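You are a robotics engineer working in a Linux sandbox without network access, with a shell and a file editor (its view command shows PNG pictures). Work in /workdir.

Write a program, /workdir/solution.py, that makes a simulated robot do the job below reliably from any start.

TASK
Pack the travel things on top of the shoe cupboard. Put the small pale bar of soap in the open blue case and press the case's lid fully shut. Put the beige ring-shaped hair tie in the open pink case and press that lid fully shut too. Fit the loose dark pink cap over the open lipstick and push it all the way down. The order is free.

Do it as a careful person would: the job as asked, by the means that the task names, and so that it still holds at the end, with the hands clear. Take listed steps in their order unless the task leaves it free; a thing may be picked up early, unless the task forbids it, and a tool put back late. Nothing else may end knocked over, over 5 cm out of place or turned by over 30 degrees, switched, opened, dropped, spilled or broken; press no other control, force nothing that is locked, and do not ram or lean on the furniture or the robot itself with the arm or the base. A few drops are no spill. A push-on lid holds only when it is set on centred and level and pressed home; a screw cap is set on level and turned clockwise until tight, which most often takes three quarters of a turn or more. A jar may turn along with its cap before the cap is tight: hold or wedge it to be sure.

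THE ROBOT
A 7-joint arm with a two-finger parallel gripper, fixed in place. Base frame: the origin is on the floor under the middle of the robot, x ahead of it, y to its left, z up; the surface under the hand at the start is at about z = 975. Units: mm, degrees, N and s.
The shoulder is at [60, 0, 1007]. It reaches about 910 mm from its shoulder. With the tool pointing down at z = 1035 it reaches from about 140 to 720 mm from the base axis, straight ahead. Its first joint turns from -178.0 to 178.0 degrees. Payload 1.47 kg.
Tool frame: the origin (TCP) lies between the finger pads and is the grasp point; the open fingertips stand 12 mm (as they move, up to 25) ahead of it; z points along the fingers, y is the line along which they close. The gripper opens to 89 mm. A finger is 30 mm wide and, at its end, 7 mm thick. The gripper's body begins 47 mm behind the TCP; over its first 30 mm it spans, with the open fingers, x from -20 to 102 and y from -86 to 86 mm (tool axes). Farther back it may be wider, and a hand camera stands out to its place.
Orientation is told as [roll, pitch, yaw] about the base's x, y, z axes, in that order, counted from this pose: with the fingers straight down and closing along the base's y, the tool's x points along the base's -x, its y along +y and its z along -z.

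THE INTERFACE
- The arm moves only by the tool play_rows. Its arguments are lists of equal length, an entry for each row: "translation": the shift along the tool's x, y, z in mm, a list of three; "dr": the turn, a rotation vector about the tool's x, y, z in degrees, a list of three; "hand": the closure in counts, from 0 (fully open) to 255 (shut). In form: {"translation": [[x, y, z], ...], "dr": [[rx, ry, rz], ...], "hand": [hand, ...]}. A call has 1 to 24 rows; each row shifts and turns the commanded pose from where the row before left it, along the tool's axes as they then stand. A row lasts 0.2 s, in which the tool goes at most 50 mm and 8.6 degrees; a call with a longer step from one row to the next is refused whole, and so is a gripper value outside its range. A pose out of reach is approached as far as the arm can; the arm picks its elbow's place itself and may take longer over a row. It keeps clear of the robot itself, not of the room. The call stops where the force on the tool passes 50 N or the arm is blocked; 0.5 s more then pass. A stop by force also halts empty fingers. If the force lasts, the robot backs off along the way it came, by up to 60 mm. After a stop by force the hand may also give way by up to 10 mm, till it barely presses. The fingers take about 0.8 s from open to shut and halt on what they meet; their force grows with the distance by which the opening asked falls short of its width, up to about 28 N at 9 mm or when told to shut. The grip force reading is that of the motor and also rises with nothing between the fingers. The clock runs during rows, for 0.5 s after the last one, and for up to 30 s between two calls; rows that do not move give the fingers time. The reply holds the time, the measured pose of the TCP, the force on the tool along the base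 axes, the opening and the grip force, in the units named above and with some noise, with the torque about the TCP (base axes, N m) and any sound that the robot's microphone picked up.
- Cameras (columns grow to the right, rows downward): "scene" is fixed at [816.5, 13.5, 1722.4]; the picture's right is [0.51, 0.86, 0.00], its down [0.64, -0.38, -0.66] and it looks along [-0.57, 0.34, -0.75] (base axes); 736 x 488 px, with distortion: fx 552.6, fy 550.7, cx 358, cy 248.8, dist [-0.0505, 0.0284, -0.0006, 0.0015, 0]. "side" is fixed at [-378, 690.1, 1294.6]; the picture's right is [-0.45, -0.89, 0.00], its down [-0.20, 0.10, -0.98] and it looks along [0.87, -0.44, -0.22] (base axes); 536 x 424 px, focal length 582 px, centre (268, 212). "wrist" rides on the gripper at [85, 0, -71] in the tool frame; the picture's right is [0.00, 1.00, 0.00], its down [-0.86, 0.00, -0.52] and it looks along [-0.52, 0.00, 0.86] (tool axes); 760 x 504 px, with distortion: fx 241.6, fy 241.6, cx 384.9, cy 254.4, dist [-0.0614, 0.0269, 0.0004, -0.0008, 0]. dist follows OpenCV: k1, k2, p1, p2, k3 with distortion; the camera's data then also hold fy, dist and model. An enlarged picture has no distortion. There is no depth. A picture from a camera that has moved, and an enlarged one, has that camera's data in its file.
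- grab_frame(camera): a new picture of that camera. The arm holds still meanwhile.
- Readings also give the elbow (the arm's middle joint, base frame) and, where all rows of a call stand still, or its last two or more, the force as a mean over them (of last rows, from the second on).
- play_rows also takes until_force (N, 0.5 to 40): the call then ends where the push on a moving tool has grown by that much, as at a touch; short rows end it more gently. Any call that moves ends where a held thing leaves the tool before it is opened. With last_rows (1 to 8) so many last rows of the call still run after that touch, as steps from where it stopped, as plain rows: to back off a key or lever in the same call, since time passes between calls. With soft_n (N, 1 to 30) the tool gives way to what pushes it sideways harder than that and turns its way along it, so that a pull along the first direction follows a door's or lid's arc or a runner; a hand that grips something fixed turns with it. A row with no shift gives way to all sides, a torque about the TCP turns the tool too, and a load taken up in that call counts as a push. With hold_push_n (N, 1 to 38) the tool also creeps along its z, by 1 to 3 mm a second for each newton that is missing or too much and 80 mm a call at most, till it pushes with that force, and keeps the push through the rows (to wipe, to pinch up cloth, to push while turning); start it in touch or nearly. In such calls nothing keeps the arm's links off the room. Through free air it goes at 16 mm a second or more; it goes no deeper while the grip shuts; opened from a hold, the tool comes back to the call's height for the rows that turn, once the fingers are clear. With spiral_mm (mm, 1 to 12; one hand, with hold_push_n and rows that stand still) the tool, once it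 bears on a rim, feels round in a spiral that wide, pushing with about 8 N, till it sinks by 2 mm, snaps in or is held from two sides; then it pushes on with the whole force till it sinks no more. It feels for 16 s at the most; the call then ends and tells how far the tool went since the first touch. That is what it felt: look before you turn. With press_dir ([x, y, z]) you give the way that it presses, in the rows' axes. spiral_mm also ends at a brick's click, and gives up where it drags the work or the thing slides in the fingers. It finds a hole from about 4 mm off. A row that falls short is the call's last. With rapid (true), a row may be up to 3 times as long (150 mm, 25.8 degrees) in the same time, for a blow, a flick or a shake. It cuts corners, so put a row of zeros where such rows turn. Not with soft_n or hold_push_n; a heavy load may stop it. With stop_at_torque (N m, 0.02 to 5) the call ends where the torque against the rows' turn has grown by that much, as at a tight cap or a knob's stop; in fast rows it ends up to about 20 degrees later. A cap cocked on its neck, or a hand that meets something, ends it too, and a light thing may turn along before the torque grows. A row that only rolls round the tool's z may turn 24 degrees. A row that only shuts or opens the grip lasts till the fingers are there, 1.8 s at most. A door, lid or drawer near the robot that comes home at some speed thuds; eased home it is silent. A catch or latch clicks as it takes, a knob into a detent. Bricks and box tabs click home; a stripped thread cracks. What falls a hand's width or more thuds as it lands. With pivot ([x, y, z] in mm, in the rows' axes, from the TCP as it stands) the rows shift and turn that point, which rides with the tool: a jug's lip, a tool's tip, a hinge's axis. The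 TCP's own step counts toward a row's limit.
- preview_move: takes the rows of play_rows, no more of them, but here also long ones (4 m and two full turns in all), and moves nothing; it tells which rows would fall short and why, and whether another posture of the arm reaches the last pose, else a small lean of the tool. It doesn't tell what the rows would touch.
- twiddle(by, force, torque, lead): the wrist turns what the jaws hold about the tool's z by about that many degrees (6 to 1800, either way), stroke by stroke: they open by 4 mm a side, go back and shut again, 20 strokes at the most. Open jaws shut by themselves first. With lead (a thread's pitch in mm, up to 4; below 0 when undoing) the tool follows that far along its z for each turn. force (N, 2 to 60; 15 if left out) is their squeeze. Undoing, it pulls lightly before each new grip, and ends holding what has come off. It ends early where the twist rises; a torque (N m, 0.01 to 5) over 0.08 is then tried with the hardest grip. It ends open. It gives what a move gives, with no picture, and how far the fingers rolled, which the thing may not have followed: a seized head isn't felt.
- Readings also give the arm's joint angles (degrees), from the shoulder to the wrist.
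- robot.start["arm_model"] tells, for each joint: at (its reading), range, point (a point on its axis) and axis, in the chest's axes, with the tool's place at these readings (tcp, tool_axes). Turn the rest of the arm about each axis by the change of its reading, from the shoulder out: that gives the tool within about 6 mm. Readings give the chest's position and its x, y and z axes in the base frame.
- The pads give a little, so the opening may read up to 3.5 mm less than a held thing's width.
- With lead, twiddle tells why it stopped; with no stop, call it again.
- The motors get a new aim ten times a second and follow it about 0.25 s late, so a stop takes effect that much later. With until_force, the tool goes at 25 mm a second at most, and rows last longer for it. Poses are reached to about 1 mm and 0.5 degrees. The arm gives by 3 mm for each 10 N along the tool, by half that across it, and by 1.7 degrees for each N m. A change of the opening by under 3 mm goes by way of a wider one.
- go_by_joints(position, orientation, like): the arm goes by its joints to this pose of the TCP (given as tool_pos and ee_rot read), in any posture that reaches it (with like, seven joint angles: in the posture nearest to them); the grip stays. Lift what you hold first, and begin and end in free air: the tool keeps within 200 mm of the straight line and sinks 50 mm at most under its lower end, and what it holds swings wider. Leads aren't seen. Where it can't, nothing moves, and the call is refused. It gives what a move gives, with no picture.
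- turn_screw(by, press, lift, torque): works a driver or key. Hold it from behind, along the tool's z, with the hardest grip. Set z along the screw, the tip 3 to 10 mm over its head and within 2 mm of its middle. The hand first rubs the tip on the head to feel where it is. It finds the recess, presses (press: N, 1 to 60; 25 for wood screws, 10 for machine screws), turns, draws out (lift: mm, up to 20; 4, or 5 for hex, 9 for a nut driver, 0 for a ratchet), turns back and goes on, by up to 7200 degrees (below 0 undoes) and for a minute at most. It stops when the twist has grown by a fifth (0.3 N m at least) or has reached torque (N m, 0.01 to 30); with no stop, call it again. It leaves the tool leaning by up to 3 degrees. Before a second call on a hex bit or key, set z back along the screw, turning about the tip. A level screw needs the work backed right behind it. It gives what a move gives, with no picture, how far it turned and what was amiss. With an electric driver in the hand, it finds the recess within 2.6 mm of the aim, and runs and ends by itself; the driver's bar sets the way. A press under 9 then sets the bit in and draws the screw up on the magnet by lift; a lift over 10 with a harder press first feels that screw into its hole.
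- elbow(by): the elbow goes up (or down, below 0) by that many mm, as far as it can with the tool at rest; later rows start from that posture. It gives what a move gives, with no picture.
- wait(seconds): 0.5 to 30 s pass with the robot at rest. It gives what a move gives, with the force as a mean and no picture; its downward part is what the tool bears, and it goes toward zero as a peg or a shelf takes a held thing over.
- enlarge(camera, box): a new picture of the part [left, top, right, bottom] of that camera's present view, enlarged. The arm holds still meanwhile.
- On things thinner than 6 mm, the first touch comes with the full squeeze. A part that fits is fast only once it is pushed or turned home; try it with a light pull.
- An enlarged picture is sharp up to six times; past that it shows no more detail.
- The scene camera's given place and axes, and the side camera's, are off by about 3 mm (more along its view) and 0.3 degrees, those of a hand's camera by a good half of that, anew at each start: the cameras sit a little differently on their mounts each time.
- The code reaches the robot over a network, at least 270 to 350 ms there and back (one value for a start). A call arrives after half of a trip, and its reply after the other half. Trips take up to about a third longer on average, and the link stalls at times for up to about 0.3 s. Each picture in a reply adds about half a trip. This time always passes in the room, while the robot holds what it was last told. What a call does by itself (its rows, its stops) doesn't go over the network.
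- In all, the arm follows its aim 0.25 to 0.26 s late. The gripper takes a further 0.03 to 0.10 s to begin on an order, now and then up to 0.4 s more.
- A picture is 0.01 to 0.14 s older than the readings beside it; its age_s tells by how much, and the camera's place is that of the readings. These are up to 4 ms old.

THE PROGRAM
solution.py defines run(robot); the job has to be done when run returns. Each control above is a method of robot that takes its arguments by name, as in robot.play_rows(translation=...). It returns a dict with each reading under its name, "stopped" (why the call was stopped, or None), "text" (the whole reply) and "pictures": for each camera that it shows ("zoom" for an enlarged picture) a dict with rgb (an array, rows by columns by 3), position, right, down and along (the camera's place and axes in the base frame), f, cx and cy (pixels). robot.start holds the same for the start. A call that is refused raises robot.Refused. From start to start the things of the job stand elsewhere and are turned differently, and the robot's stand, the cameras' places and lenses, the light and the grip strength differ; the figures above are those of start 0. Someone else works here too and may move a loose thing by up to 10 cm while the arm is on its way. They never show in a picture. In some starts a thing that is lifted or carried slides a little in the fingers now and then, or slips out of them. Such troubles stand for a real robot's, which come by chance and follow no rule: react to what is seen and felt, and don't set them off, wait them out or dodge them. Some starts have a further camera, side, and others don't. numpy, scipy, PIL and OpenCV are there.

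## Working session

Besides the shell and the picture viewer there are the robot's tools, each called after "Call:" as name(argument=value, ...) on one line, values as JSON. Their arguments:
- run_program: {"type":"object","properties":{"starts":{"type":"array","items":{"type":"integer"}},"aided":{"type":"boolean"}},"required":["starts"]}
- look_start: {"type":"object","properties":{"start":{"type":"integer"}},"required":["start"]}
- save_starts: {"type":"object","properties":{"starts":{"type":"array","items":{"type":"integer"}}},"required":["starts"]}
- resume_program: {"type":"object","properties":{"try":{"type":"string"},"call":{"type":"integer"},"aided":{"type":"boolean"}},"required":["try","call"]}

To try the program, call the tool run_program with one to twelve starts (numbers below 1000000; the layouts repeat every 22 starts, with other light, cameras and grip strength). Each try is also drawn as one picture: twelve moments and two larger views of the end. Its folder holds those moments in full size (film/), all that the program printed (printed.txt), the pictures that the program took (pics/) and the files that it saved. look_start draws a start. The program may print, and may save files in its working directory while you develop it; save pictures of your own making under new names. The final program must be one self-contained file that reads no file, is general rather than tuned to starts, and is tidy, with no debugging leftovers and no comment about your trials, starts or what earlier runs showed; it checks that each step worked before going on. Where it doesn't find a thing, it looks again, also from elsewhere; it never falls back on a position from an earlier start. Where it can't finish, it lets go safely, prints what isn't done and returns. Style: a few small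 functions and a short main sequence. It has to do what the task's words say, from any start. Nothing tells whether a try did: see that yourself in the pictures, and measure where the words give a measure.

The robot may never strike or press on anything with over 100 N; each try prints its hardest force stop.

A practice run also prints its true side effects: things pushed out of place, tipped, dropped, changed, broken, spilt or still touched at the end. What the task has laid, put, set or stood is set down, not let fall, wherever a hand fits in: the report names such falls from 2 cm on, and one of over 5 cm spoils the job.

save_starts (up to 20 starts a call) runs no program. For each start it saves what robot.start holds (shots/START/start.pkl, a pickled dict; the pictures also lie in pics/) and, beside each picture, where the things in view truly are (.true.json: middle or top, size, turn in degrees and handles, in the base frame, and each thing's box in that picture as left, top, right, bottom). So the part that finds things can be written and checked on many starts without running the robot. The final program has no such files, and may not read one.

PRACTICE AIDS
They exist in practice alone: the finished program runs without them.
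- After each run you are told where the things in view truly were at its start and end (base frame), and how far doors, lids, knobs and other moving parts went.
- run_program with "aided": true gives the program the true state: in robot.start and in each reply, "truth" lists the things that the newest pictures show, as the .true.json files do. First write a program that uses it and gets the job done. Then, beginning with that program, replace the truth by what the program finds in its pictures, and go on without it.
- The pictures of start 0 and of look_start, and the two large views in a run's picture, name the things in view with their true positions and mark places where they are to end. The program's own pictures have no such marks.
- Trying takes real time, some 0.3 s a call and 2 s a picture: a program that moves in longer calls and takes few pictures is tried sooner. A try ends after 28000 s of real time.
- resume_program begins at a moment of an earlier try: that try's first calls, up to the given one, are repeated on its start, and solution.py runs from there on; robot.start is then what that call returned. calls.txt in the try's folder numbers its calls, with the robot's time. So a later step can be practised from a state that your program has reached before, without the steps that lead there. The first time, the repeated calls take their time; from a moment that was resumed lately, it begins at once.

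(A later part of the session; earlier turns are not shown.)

Call:
run_program(starts=[300,301,302,303,304,305,306,307,308,309,310,311])

```text
start 300: the program ran to its end; ended at 226 s after 115 calls; force stops 0; side effects: none; picture: runs/026_start300/film.png
truly, at the start (base frame, mm): guest soap middle [644.0, 240.0, 984.0], turned -82.0 degrees; travel soap case top [442.0, 253.0, 978.0], turned 6.0 degrees; travel soap case lid middle [438.0, 293.0, 1047.0], turned to 100.0 degrees (shut 0.0, open 140.0); hair tie middle [406.0, 510.0, 978.0], turned -29.0 degrees; travel soap case top [293.0, 353.0, 978.0], turned -57.0 degrees; travel soap case lid middle [328.0, 375.0, 1047.0], turned to 100.0 degrees (shut 0.0, open 140.0); lipstick middle [465.0, 357.0, 1008.0], turned 107.0 degrees; travel soap case middle [442.0, 253.0, 993.0], turned 6.0 degrees; travel soap case middle [293.0, 353.0, 993.0], turned -57.0 degrees; lipstick cap middle [465.0, 412.0, 996.0], turned -135.0 degrees; leather shoe middle [232.0, 560.0, 1009.0], turned 45.0 degrees
truly, at the end (base frame, mm): guest soap middle [442.0, 254.0, 988.0], turned -174.0 degrees; travel soap case top [443.0, 254.0, 978.0], turned 6.0 degrees; travel soap case lid middle [443.0, 253.0, 1014.0], turned to -0.0 degrees (shut 0.0, open 140.0); hair tie middle [292.0, 356.0, 982.0], turned 87.0 degrees; travel soap case lid middle [292.0, 352.0, 1014.0], turned to -0.0 degrees (shut 0.0, open 140.0); lipstick middle [466.0, 358.0, 1008.0], turned 107.0 degrees; lipstick cap middle [466.0, 358.0, 1026.0], turned -138.0 degrees; travel soap case middle [443.0, 254.0, 993.0], turned 6.0 degrees; travel soap case middle [293.0, 353.0, 993.0], turned -57.0 degrees; leather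 shoe middle [232.0, 560.0, 1009.0], turned 45.0 degrees
truly, parts that move: travel soap case lid turns from 0 (shut) to 140 (open) degrees: 100 at the start, 11.4 to 100 on the way, 11.4 at the end; travel soap case lid turns from 0 (shut) to 140 (open) degrees: 100 at the start, 100 to 100 on the way, 100 at the end; travel soap case lid turns from 0 (shut) to 140 (open) degrees: -0 at the start, -0 to -0 on the way, -0 at the end; travel soap case lid turns from 0 (shut) to 140 (open) degrees: 12.2 at the start, -0 to 12.2 on the way, -0 at the end

start 301: the program ran to its end; ended at 208 s after 107 calls; force stops 0; side effects: none; picture: runs/026_start301/film.png
truly, at the start (base frame, mm): guest soap middle [602.0, 324.0, 984.0], turned 2.0 degrees; travel soap case top [463.0, 262.0, 978.0], turned -128.0 degrees; travel soap case lid middle [495.0, 237.0, 1047.0], turned to 100.0 degrees (shut 0.0, open 140.0); hair tie middle [550.0, 437.0, 978.0], turned -5.0 degrees; travel soap case top [368.0, 339.0, 978.0], turned -177.0 degrees; travel soap case lid middle [370.0, 299.0, 1047.0], turned to 100.0 degrees (shut 0.0, open 140.0); lipstick middle [279.0, 455.0, 1008.0], turned -178.0 degrees; travel soap case middle [368.0, 339.0, 993.0], turned -177.0 degrees; leather shoe middle [194.0, 591.0, 1009.0], turned 45.0 degrees; lipstick cap middle [428.0, 442.0, 996.0], turned -135.0 degrees; travel soap case middle [463.0, 262.0, 993.0], turned -128.0 degrees; canvas shoe middle [74.0, 711.0, 1009.0], turned 45.0 degrees
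truly, at the end (base frame, mm): guest soap middle [465.0, 263.0, 988.0], turned 41.0 degrees; travel soap case top [463.0, 263.0, 978.0], turned -128.0 degrees; travel soap case lid middle [463.0, 264.0, 1014.0], turned to -0.0 degrees (shut 0.0, open 140.0); hair tie middle [369.0, 343.0, 982.0], turned -52.0 degrees; travel soap case top [369.0, 343.0, 978.0], turned -177.0 degrees; travel soap case lid middle [369.0, 343.0, 1014.0], turned to -0.0 degrees (shut 0.0, open 140.0); lipstick middle [277.0, 459.0, 1008.0], turned -178.0 degrees; lipstick cap middle [277.0, 459.0, 1026.0], turned -146.0 degrees; travel soap case middle [369.0, 343.0, 993.0], turned -177.0 degrees; leather shoe middle [194.0, 591.0, 1009.0], turned 45.0 degrees; travel soap case middle [463.0, 263.0, 993.0], turned -128.0 degrees; canvas shoe middle [74.0, 711.0, 1009.0], turned 45.0 degrees
truly, parts that move: travel soap case lid turns from 0 (shut) to 140 (open) degrees: 100 at the start, 10.3 to 100 on the way, 10.3 at the end; travel soap case lid turns from 0 (shut) to 140 (open) degrees: 100 at the start, 100 to 100 on the way, 100 at the end; travel soap case lid turns from 0 (shut) to 140 (open) degrees: -0 at the start, -0 to -0 on the way, -0 at the end; travel soap case lid turns from 0 (shut) to 140 (open) degrees: 11.6 at the start, 11.6 to 11.6 on the way, 11.6 at the end; travel soap case lid turns from 0 (shut) to 140 (open) degrees: -0 at the start, -0 to -0 on the way, -0 at the end

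start 302: the program ran to its end; ended at 237 s after 118 calls; force stops 0; side effects: none; picture: runs/026_start302/film.png
truly, at the start (base frame, mm): guest soap middle [393.0, 399.0, 984.0], turned 141.0 degrees; travel soap case top [481.0, 125.0, 978.0], turned 159.0 degrees; travel soap case lid middle [466.0, 87.0, 1047.0], turned to 100.0 degrees (shut 0.0, open 140.0); hair tie middle [317.0, 494.0, 978.0], turned -76.0 degrees; travel soap case top [262.0, 378.0, 978.0], turned 146.0 degrees; travel soap case lid middle [239.0, 345.0, 1047.0], turned to 100.0 degrees (shut 0.0, open 140.0); lipstick middle [477.0, 403.0, 1008.0], turned 87.0 degrees; travel soap case middle [481.0, 125.0, 993.0], turned 159.0 degrees; travel soap case middle [262.0, 378.0, 993.0], turned 146.0 degrees; lipstick cap middle [428.0, 449.0, 996.0], turned -135.0 degrees
truly, at the end (base frame, mm): guest soap middle [480.0, 124.0, 988.0], turned -111.0 degrees; travel soap case top [481.0, 125.0, 978.0], turned 159.0 degrees; travel soap case lid middle [481.0, 125.0, 1014.0], turned to -0.0 degrees (shut 0.0, open 140.0); hair tie middle [261.0, 381.0, 982.0], turned -88.0 degrees; travel soap case top [263.0, 380.0, 978.0], turned 146.0 degrees; travel soap case lid middle [263.0, 380.0, 1014.0], turned to -0.0 degrees (shut 0.0, open 140.0); lipstick middle [478.0, 406.0, 1008.0], turned 87.0 degrees; lipstick cap middle [478.0, 406.0, 1026.0], turned -136.0 degrees; travel soap case middle [263.0, 380.0, 993.0], turned 146.0 degrees; travel soap case middle [481.0, 125.0, 993.0], turned 159.0 degrees; leather shoe middle [194.0, 598.0, 1009.0], turned 45.0 degrees
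truly, parts that move: travel soap case lid turns from 0 (shut) to 140 (open) degrees: 100 at the start, -0 to 100 on the way, -0 at the end; travel soap case lid turns from 0 (shut) to 140 (open) degrees: 100 at the start, 100 to 100 on the way, 100 at the end; travel soap case lid turns from 0 (shut) to 140 (open) degrees: 11.8 at the start, -0 to 11.8 on the way, -0 at the end

start 303: the program ran to its end; ended at 212 s after 108 calls; force stops 0; side effects: none; picture: runs/026_start303/film.png
truly, at the start (base frame, mm): guest soap middle [554.0, 367.0, 984.0], turned 121.0 degrees; travel soap case top [592.0, 219.0, 978.0], turned -108.0 degrees; travel soap case lid middle [630.0, 206.0, 1047.0], turned to 100.0 degrees (shut 0.0, open 140.0); hair tie middle [314.0, 424.0, 978.0], turned 78.0 degrees; travel soap case top [357.0, 333.0, 978.0], turned -143.0 degrees; travel soap case lid middle [382.0, 301.0, 1047.0], turned to 100.0 degrees (shut 0.0, open 140.0); lipstick middle [423.0, 167.0, 1008.0], turned 132.0 degrees; travel soap case middle [357.0, 333.0, 993.0], turned -143.0 degrees; leather shoe middle [249.0, 543.0, 1009.0], turned 45.0 degrees; lipstick cap middle [482.0, 395.0, 996.0], turned -135.0 degrees
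truly, at the end (base frame, mm): guest soap middle [592.0, 218.0, 988.0], turned 162.0 degrees; travel soap case top [592.0, 219.0, 978.0], turned -108.0 degrees; travel soap case lid middle [591.0, 219.0, 1014.0], turned to -0.0 degrees (shut 0.0, open 140.0); hair tie middle [357.0, 335.0, 982.0], turned 46.0 degrees; travel soap case top [357.0, 334.0, 978.0], turned -143.0 degrees; travel soap case lid middle [357.0, 334.0, 1014.0], turned to -0.0 degrees (shut 0.0, open 140.0); lipstick middle [422.0, 169.0, 1008.0], turned 133.0 degrees; lipstick cap middle [422.0, 169.0, 1026.0], turned -138.0 degrees; travel soap case middle [357.0, 334.0, 993.0], turned -143.0 degrees; travel soap case middle [592.0, 219.0, 993.0], turned -108.0 degrees; leather shoe middle [249.0, 543.0, 1009.0], turned 45.0 degrees
truly, parts that move: travel soap case lid turns from 0 (shut) to 140 (open) degrees: 100 at the start, -0 to 100 on the way, -0 at the end; travel soap case lid turns from 0 (shut) to 140 (open) degrees: 100 at the start, 11.9 to 100 on the way, 11.9 at the end; travel soap case lid turns from 0 (shut) to 140 (open) degrees: -0 at the start, -0 to -0 on the way, -0 at the end

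start 304: the program ran to its end; ended at 218 s after 105 calls; force stops 0; side effects: none; picture: runs/026_start304/film.png
truly, at the start (base frame, mm): guest soap middle [493.0, 118.0, 984.0], turned 138.0 degrees; travel soap case top [601.0, 286.0, 978.0], turned 62.0 degrees; travel soap case lid middle [565.0, 305.0, 1047.0], turned to 100.0 degrees (shut 0.0, open 140.0); hair tie middle [344.0, 446.0, 978.0], turned 95.0 degrees; travel soap case top [448.0, 257.0, 978.0], turned 140.0 degrees; travel soap case lid middle [421.0, 226.0, 1047.0], turned to 100.0 degrees (shut 0.0, open 140.0); lipstick middle [413.0, 515.0, 1008.0], turned 179.0 degrees; travel soap case middle [448.0, 257.0, 993.0], turned 140.0 degrees; travel soap case middle [601.0, 286.0, 993.0], turned 62.0 degrees; lipstick cap middle [504.0, 448.0, 996.0], turned -135.0 degrees
truly, at the end (base frame, mm): guest soap middle [601.0, 286.0, 988.0], turned 63.0 degrees; travel soap case top [601.0, 286.0, 978.0], turned 62.0 degrees; travel soap case lid middle [602.0, 286.0, 1014.0], turned to -0.0 degrees (shut 0.0, open 140.0); hair tie middle [447.0, 259.0, 982.0], turned 169.0 degrees; travel soap case top [449.0, 258.0, 978.0], turned 140.0 degrees; travel soap case lid middle [449.0, 258.0, 1014.0], turned to -0.0 degrees (shut 0.0, open 140.0); lipstick middle [412.0, 515.0, 1008.0], turned -178.0 degrees; lipstick cap middle [412.0, 515.0, 1026.0], turned -127.0 degrees; leather shoe middle [271.0, 596.0, 1009.0], turned 45.0 degrees; travel soap case middle [449.0, 258.0, 993.0], turned 140.0 degrees; travel soap case middle [601.0, 286.0, 993.0], turned 62.0 degrees; canvas shoe middle [150.0, 716.0, 1009.0], turned 45.0 degrees
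truly, parts that move: travel soap case lid turns from 0 (shut) to 140 (open) degrees: 100 at the start, -0 to 100 on the way, -0 at the end; travel soap case lid turns from 0 (shut) to 140 (open) degrees: 100 at the start, 100 to 100 on the way, 100 at the end; travel soap case lid turns from 0 (shut) to 140 (open) degrees: 11.4 at the start, 11.4 to 11.4 on the way, 11.4 at the end; travel soap case lid turns from 0 (shut) to 140 (open) degrees: -0 at the start, -0 to -0 on the way, -0 at the end

start 305: the program ran to its end; ended at 208 s after 108 calls; force stops 0; side effects: none; picture: runs/026_start305/film.png
truly, at the start (base frame, mm): guest soap middle [479.0, 279.0, 984.0], turned -104.0 degrees; travel soap case top [573.0, 125.0, 978.0], turned 132.0 degrees; travel soap case lid middle [542.0, 98.0, 1047.0], turned to 100.0 degrees (shut 0.0, open 140.0); hair tie middle [501.0, 195.0, 978.0], turned 93.0 degrees; travel soap case top [419.0, 144.0, 978.0], turned 119.0 degrees; travel soap case lid middle [384.0, 124.0, 1047.0], turned to 100.0 degrees (shut 0.0, open 140.0); lipstick middle [431.0, 409.0, 1008.0], turned 72.0 degrees; lipstick cap middle [467.0, 339.0, 996.0], turned -135.0 degrees; leather shoe middle [234.0, 487.0, 1009.0], turned 45.0 degrees; travel soap case middle [419.0, 144.0, 993.0], turned 119.0 degrees; travel soap case middle [573.0, 125.0, 993.0], turned 132.0 degrees; canvas shoe middle [114.0, 608.0, 1009.0], turned 45.0 degrees
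truly, at the end (base frame, mm): guest soap middle [573.0, 124.0, 988.0], turned -139.0 degrees; travel soap case lid middle [574.0, 125.0, 1014.0], turned to -0.0 degrees (shut 0.0, open 140.0); hair tie middle [420.0, 145.0, 982.0], turned 136.0 degrees; travel soap case top [421.0, 145.0, 978.0], turned 119.0 degrees; travel soap case lid middle [421.0, 145.0, 1014.0], turned to -0.0 degrees (shut 0.0, open 140.0); lipstick middle [432.0, 411.0, 1008.0], turned 72.0 degrees; lipstick cap middle [432.0, 411.0, 1026.0], turned -72.0 degrees; leather shoe middle [234.0, 487.0, 1009.0], turned 45.0 degrees; travel soap case middle [421.0, 145.0, 993.0], turned 119.0 degrees; travel soap case middle [573.0, 125.0, 993.0], turned 132.0 degrees; canvas shoe middle [114.0, 608.0, 1009.0], turned 45.0 degrees
truly, parts that move: travel soap case lid turns from 0 (shut) to 140 (open) degrees: 100 at the start, 12.5 to 100 on the way, 12.5 at the end; travel soap case lid turns from 0 (shut) to 140 (open) degrees: 100 at the start, 100 to 100 on the way, 100 at the end; travel soap case lid turns from 0 (shut) to 140 (open) degrees: -0 at the start, -0 to -0 on the way, -0 at the end; travel soap case lid turns from 0 (shut) to 140 (open) degrees: 12.1 at the start, -0 to 12.1 on the way, -0 at the end

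start 306: the program ran to its end; ended at 240 s after 118 calls; force stops 0; side effects: none; picture: runs/026_start306/film.png
truly, at the start (base frame, mm): guest soap middle [489.0, 314.0, 984.0], turned 125.0 degrees; travel soap case top [339.0, 267.0, 978.0], turned 46.0 degrees; travel soap case lid middle [310.0, 296.0, 1047.0], turned to 100.0 degrees (shut 0.0, open 140.0); hair tie middle [382.0, 543.0, 978.0], turned -68.0 degrees; travel soap case top [286.0, 467.0, 978.0], turned -77.0 degrees; travel soap case lid middle [326.0, 477.0, 1047.0], turned to 100.0 degrees (shut 0.0, open 140.0); lipstick middle [409.0, 215.0, 1008.0], turned -160.0 degrees; travel soap case middle [286.0, 467.0, 993.0], turned -77.0 degrees; leather shoe middle [197.0, 595.0, 1009.0], turned 45.0 degrees; travel soap case middle [339.0, 267.0, 993.0], turned 46.0 degrees; lipstick cap middle [431.0, 446.0, 996.0], turned -135.0 degrees; canvas shoe middle [77.0, 715.0, 1009.0], turned 45.0 degrees
truly, at the end (base frame, mm): guest soap middle [340.0, 268.0, 988.0], turned 46.0 degrees; travel soap case top [340.0, 267.0, 978.0], turned 46.0 degrees; travel soap case lid middle [340.0, 267.0, 1014.0], turned to -0.0 degrees (shut 0.0, open 140.0); hair tie middle [284.0, 468.0, 982.0], turned -47.0 degrees; travel soap case top [285.0, 468.0, 978.0], turned -77.0 degrees; travel soap case lid middle [285.0, 467.0, 1014.0], turned to -0.0 degrees (shut 0.0, open 140.0); lipstick middle [409.0, 217.0, 1008.0], turned -161.0 degrees; lipstick cap middle [409.0, 217.0, 1026.0], turned -140.0 degrees; travel soap case middle [340.0, 267.0, 993.0], turned 46.0 degrees; travel soap case middle [285.0, 468.0, 993.0], turned -77.0 degrees; leather shoe middle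 [197.0, 595.0, 1009.0], turned 45.0 degrees
truly, parts that move: travel soap case lid turns from 0 (shut) to 140 (open) degrees: 100 at the start, 11 to 100 on the way, 11 at the end; travel soap case lid turns from 0 (shut) to 140 (open) degrees: 100 at the start, 10 to 100 on the way, 10 at the end; travel soap case lid turns from 0 (shut) to 140 (open) degrees: -0 at the start, -0 to -0 on the way, -0 at the end; travel soap case lid turns from 0 (shut) to 140 (open) degrees: 100 at the start, 100 to 100 on the way, 100 at the end; travel soap case lid turns from 0 (shut) to 140 (open) degrees: -0 at the start, -0 to -0 on the way, -0 at the end

start 307: the program ran to its end; ended at 213 s after 109 calls; force stops 0; side effects: none; picture: runs/026_start307/film.png
truly, at the start (base frame, mm): guest soap middle [642.0, 144.0, 984.0], turned 136.0 degrees; travel soap case top [577.0, 62.0, 978.0], turned 177.0 degrees; travel soap case lid middle [575.0, 22.0, 1047.0], turned to 100.0 degrees (shut 0.0, open 140.0); hair tie middle [662.0, 226.0, 978.0], turned -174.0 degrees; travel soap case top [371.0, 256.0, 978.0], turned -177.0 degrees; travel soap case lid middle [373.0, 215.0, 1047.0], turned to 100.0 degrees (shut 0.0, open 140.0); lipstick middle [445.0, 430.0, 1008.0], turned -87.0 degrees; travel soap case middle [577.0, 62.0, 993.0], turned 177.0 degrees; travel soap case middle [371.0, 256.0, 993.0], turned -177.0 degrees
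truly, at the end (base frame, mm): guest soap middle [579.0, 60.0, 988.0], turned 176.0 degrees; travel soap case top [577.0, 62.0, 978.0], turned 177.0 degrees; travel soap case lid middle [577.0, 63.0, 1014.0], turned to -0.0 degrees (shut 0.0, open 140.0); hair tie middle [373.0, 256.0, 982.0], turned -170.0 degrees; travel soap case top [372.0, 257.0, 978.0], turned -177.0 degrees; travel soap case lid middle [372.0, 258.0, 1014.0], turned to -0.0 degrees (shut 0.0, open 140.0); lipstick middle [445.0, 428.0, 1008.0], turned -85.0 degrees; lipstick cap middle [445.0, 428.0, 1026.0], turned -148.0 degrees; leather shoe middle [322.0, 470.0, 1009.0], turned 45.0 degrees; travel soap case middle [372.0, 257.0, 993.0], turned -177.0 degrees; canvas shoe middle [202.0, 590.0, 1009.0], turned 45.0 degrees; travel soap case middle [577.0, 62.0, 993.0], turned 177.0 degrees
truly, parts that move: travel soap case lid turns from 0 (shut) to 140 (open) degrees: 100 at the start, -0 to 100 on the way, -0 at the end; travel soap case lid turns from 0 (shut) to 140 (open) degrees: 100 at the start, 100 to 100 on the way, 100 at the end; travel soap case lid turns from 0 (shut) to 140 (open) degrees: -0 at the start, -0 to -0 on the way, -0 at the end; travel soap case lid turns from 0 (shut) to 140 (open) degrees: 12.7 at the start, 12.7 to 12.7 on the way, 12.7 at the end; travel soap case lid turns from 0 (shut) to 140 (open) degrees: -0 at the start, -0 to -0 on the way, -0 at the end

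start 308: the program ran to its end; ended at 210 s after 108 calls; force stops 0; side effects: none; picture: runs/026_start308/film.png
truly, at the start (base frame, mm): guest soap middle [370.0, 388.0, 984.0], turned 180.0 degrees; travel soap case top [559.0, 255.0, 978.0], turned -122.0 degrees; travel soap case lid middle [594.0, 234.0, 1047.0], turned to 100.0 degrees (shut 0.0, open 140.0); hair tie middle [286.0, 577.0, 978.0], turned -135.0 degrees; travel soap case top [232.0, 430.0, 978.0], turned 143.0 degrees; travel soap case lid middle [207.0, 398.0, 1047.0], turned to 100.0 degrees (shut 0.0, open 140.0); lipstick middle [372.0, 286.0, 1008.0], turned 68.0 degrees; travel soap case middle [232.0, 430.0, 993.0], turned 143.0 degrees
truly, at the end (base frame, mm): guest soap middle [562.0, 254.0, 988.0], turned -122.0 degrees; travel soap case top [560.0, 256.0, 978.0], turned -122.0 degrees; travel soap case lid middle [560.0, 256.0, 1014.0], turned to -0.0 degrees (shut 0.0, open 140.0); hair tie middle [233.0, 431.0, 982.0], turned 134.0 degrees; travel soap case top [233.0, 431.0, 978.0], turned 142.0 degrees; travel soap case lid middle [233.0, 432.0, 1014.0], turned to -0.0 degrees (shut 0.0, open 140.0); lipstick middle [373.0, 287.0, 1008.0], turned 69.0 degrees; lipstick cap middle [373.0, 287.0, 1026.0], turned -141.0 degrees; travel soap case middle [560.0, 256.0, 993.0], turned -122.0 degrees; travel soap case middle [233.0, 431.0, 993.0], turned 142.0 degrees
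truly, parts that move: travel soap case lid turns from 0 (shut) to 140 (open) degrees: 100 at the start, 11.6 to 100 on the way, 11.6 at the end; travel soap case lid turns from 0 (shut) to 140 (open) degrees: 100 at the start, 100 to 100 on the way, 100 at the end; travel soap case lid turns from 0 (shut) to 140 (open) degrees: -0 at the start, -0 to -0 on the way, -0 at the end; travel soap case lid turns from 0 (shut) to 140 (open) degrees: 10.8 at the start, -0 to 10.8 on the way, -0 at the end

start 309: the program ran to its end; ended at 213 s after 113 calls; force stops 0; side effects: none; picture: runs/026_start309/film.png
truly, at the start (base frame, mm): guest soap middle [563.0, 333.0, 984.0], turned 6.0 degrees; travel soap case lid middle [529.0, 125.0, 1047.0], turned to 100.0 degrees (shut 0.0, open 140.0); hair tie middle [474.0, 320.0, 978.0], turned -46.0 degrees; travel soap case top [318.0, 356.0, 978.0], turned 39.0 degrees; travel soap case lid middle [293.0, 388.0, 1047.0], turned to 100.0 degrees (shut 0.0, open 140.0); lipstick middle [444.0, 273.0, 1008.0], turned -165.0 degrees; travel soap case middle [318.0, 356.0, 993.0], turned 39.0 degrees; leather shoe middle [290.0, 573.0, 1009.0], turned 45.0 degrees; canvas shoe middle [169.0, 693.0, 1009.0], turned 45.0 degrees
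truly, at the end (base frame, mm): guest soap middle [542.0, 164.0, 988.0], turned -7.0 degrees; travel soap case top [541.0, 164.0, 978.0], turned 163.0 degrees; travel soap case lid middle [541.0, 164.0, 1014.0], turned to -0.0 degrees (shut 0.0, open 140.0); hair tie middle [322.0, 359.0, 982.0], turned -171.0 degrees; travel soap case top [320.0, 357.0, 978.0], turned 38.0 degrees; travel soap case lid middle [320.0, 357.0, 1014.0], turned to -0.0 degrees (shut 0.0, open 140.0); lipstick middle [445.0, 274.0, 1008.0], turned -165.0 degrees; lipstick cap middle [445.0, 274.0, 1026.0], turned -131.0 degrees; travel soap case middle [541.0, 164.0, 993.0], turned 163.0 degrees; travel soap case middle [320.0, 357.0, 993.0], turned 38.0 degrees; leather shoe middle [290.0, 573.0, 1009.0], turned 45.0 degrees
truly, parts that move: travel soap case lid turns from 0 (shut) to 140 (open) degrees: 100 at the start, -0 to 100 on the way, -0 at the end; travel soap case lid turns from 0 (shut) to 140 (open) degrees: 100 at the start, 100 to 100 on the way, 100 at the end; travel soap case lid turns from 0 (shut) to 140 (open) degrees: 11.4 at the start, 11.4 to 11.4 on the way, 11.4 at the end; travel soap case lid turns from 0 (shut) to 140 (open) degrees: -0 at the start, -0 to -0 on the way, -0 at the end

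start 310: the program ran to its end; ended at 209 s after 110 calls; force stops 0; side effects: none; picture: runs/026_start310/film.png
truly, at the start (base frame, mm): guest soap middle [594.0, 184.0, 984.0], turned -154.0 degrees; travel soap case top [489.0, 105.0, 978.0], turned -146.0 degrees; travel soap case lid middle [511.0, 72.0, 1047.0], turned to 100.0 degrees (shut 0.0, open 140.0); hair tie middle [433.0, 300.0, 978.0], turned 121.0 degrees; travel soap case top [251.0, 296.0, 978.0], turned 146.0 degrees; travel soap case lid middle [228.0, 263.0, 1047.0], turned to 100.0 degrees (shut 0.0, open 140.0); lipstick middle [332.0, 315.0, 1008.0], turned 87.0 degrees; travel soap case middle [251.0, 296.0, 993.0], turned 146.0 degrees; travel soap case middle [489.0, 105.0, 993.0], turned -146.0 degrees; lipstick cap middle [421.0, 436.0, 996.0], turned -135.0 degrees
truly, at the end (base frame, mm): guest soap middle [490.0, 105.0, 988.0], turned -147.0 degrees; travel soap case top [490.0, 105.0, 978.0], turned -146.0 degrees; travel soap case lid middle [489.0, 106.0, 1014.0], turned to -0.0 degrees (shut 0.0, open 140.0); hair tie middle [252.0, 298.0, 982.0], turned 56.0 degrees; travel soap case top [252.0, 298.0, 978.0], turned 146.0 degrees; travel soap case lid middle [252.0, 298.0, 1014.0], turned to -0.0 degrees (shut 0.0, open 140.0); lipstick middle [333.0, 318.0, 1008.0], turned 87.0 degrees; lipstick cap middle [333.0, 318.0, 1026.0], turned -134.0 degrees; travel soap case middle [252.0, 298.0, 993.0], turned 146.0 degrees; travel soap case middle [490.0, 105.0, 993.0], turned -146.0 degrees; leather shoe middle [188.0, 584.0, 1009.0], turned 45.0 degrees
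truly, parts that move: travel soap case lid turns from 0 (shut) to 140 (open) degrees: 100 at the start, 7.7 to 100 on the way, 7.7 at the end; travel soap case lid turns from 0 (shut) to 140 (open) degrees: 100 at the start, 100 to 100 on the way, 100 at the end; travel soap case lid turns from 0 (shut) to 140 (open) degrees: -0 at the start, -0 to -0 on the way, -0 at the end; travel soap case lid turns from 0 (shut) to 140 (open) degrees: 13.1 at the start, 13.1 to 13.1 on the way, 13.1 at the end; travel soap case lid turns from 0 (shut) to 140 (open) degrees: -0 at the start, -0 to -0 on the way, -0 at the end

start 311: the program ran to its end; ended at 210 s after 104 calls; force stops 0; side effects: none; picture: runs/026_start311/film.png
truly, at the start (base frame, mm): guest soap middle [503.0, 448.0, 984.0], turned 72.0 degrees; travel soap case top [526.0, 175.0, 978.0], turned -142.0 degrees; travel soap case lid middle [551.0, 143.0, 1047.0], turned to 100.0 degrees (shut 0.0, open 140.0); hair tie middle [276.0, 429.0, 978.0], turned -53.0 degrees; travel soap case top [440.0, 343.0, 978.0], turned 90.0 degrees; travel soap case lid middle [400.0, 343.0, 1047.0], turned to 100.0 degrees (shut 0.0, open 140.0); lipstick middle [310.0, 354.0, 1008.0], turned -118.0 degrees; leather shoe middle [232.0, 628.0, 1009.0], turned 45.0 degrees; travel soap case middle [440.0, 343.0, 993.0], turned 90.0 degrees; lipstick cap middle [465.0, 480.0, 996.0], turned -135.0 degrees; canvas shoe middle [111.0, 748.0, 1009.0], turned 45.0 degrees
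truly, at the end (base frame, mm): guest soap middle [529.0, 175.0, 988.0], turned -52.0 degrees; travel soap case top [527.0, 176.0, 978.0], turned -143.0 degrees; travel soap case lid middle [526.0, 176.0, 1014.0], turned to -0.0 degrees (shut 0.0, open 140.0); hair tie middle [439.0, 344.0, 982.0], turned -104.0 degrees; travel soap case top [442.0, 343.0, 978.0], turned 90.0 degrees; travel soap case lid middle [442.0, 343.0, 1014.0], turned to -0.0 degrees (shut 0.0, open 140.0); lipstick middle [311.0, 355.0, 1008.0], turned -118.0 degrees; travel soap case middle [527.0, 176.0, 993.0], turned -143.0 degrees; travel soap case middle [442.0, 343.0, 993.0], turned 90.0 degrees; lipstick cap middle [311.0, 355.0, 1026.0], turned -129.0 degrees
truly, parts that move: travel soap case lid turns from 0 (shut) to 140 (open) degrees: 100 at the start, 100 to 100 on the way, 100 at the end; travel soap case lid turns from 0 (shut) to 140 (open) degrees: 100 at the start, 100 to 100 on the way, 100 at the end; travel soap case lid turns from 0 (shut) to 140 (open) degrees: 100 at the start, 100 to 100 on the way, 100 at the end; travel soap case lid turns from 0 (shut) to 140 (open) degrees: 11.2 at the start, -0 to 11.2 on the way, -0 at the end; travel soap case lid turns from 0 (shut) to 140 (open) degrees: 100 at the start, -0 to 100 on the way, -0 at the end
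there is no room for the hand at the soap
```

```bash
cd /workdir; cmp solution.py dev/good_026.py && cmp solution.py runs/026_start311/solution.py && echo "solution.py is the file that ran"; for d in runs/026_start*; do echo "$d: $(tr '\n' ';' < $d/printed.txt)"; done; ls runs/026_start311/film
```

```text
solution.py is the file that ran
runs/026_start300: 
runs/026_start301: 
runs/026_start302: 
runs/026_start303: 
runs/026_start304: 
runs/026_start305: 
runs/026_start306: 
runs/026_start307: 
runs/026_start308: 
runs/026_start309: 
runs/026_start310: 
runs/026_start311: there is no room for the hand at the soap;
00_0s.png
01_12s.png
02_41s.png
03_56s.png
04_68s.png
05_91s.png
06_102s.png
07_121s.png
08_141s.png
09_164s.png
10_197s.png
11_210s.png
```

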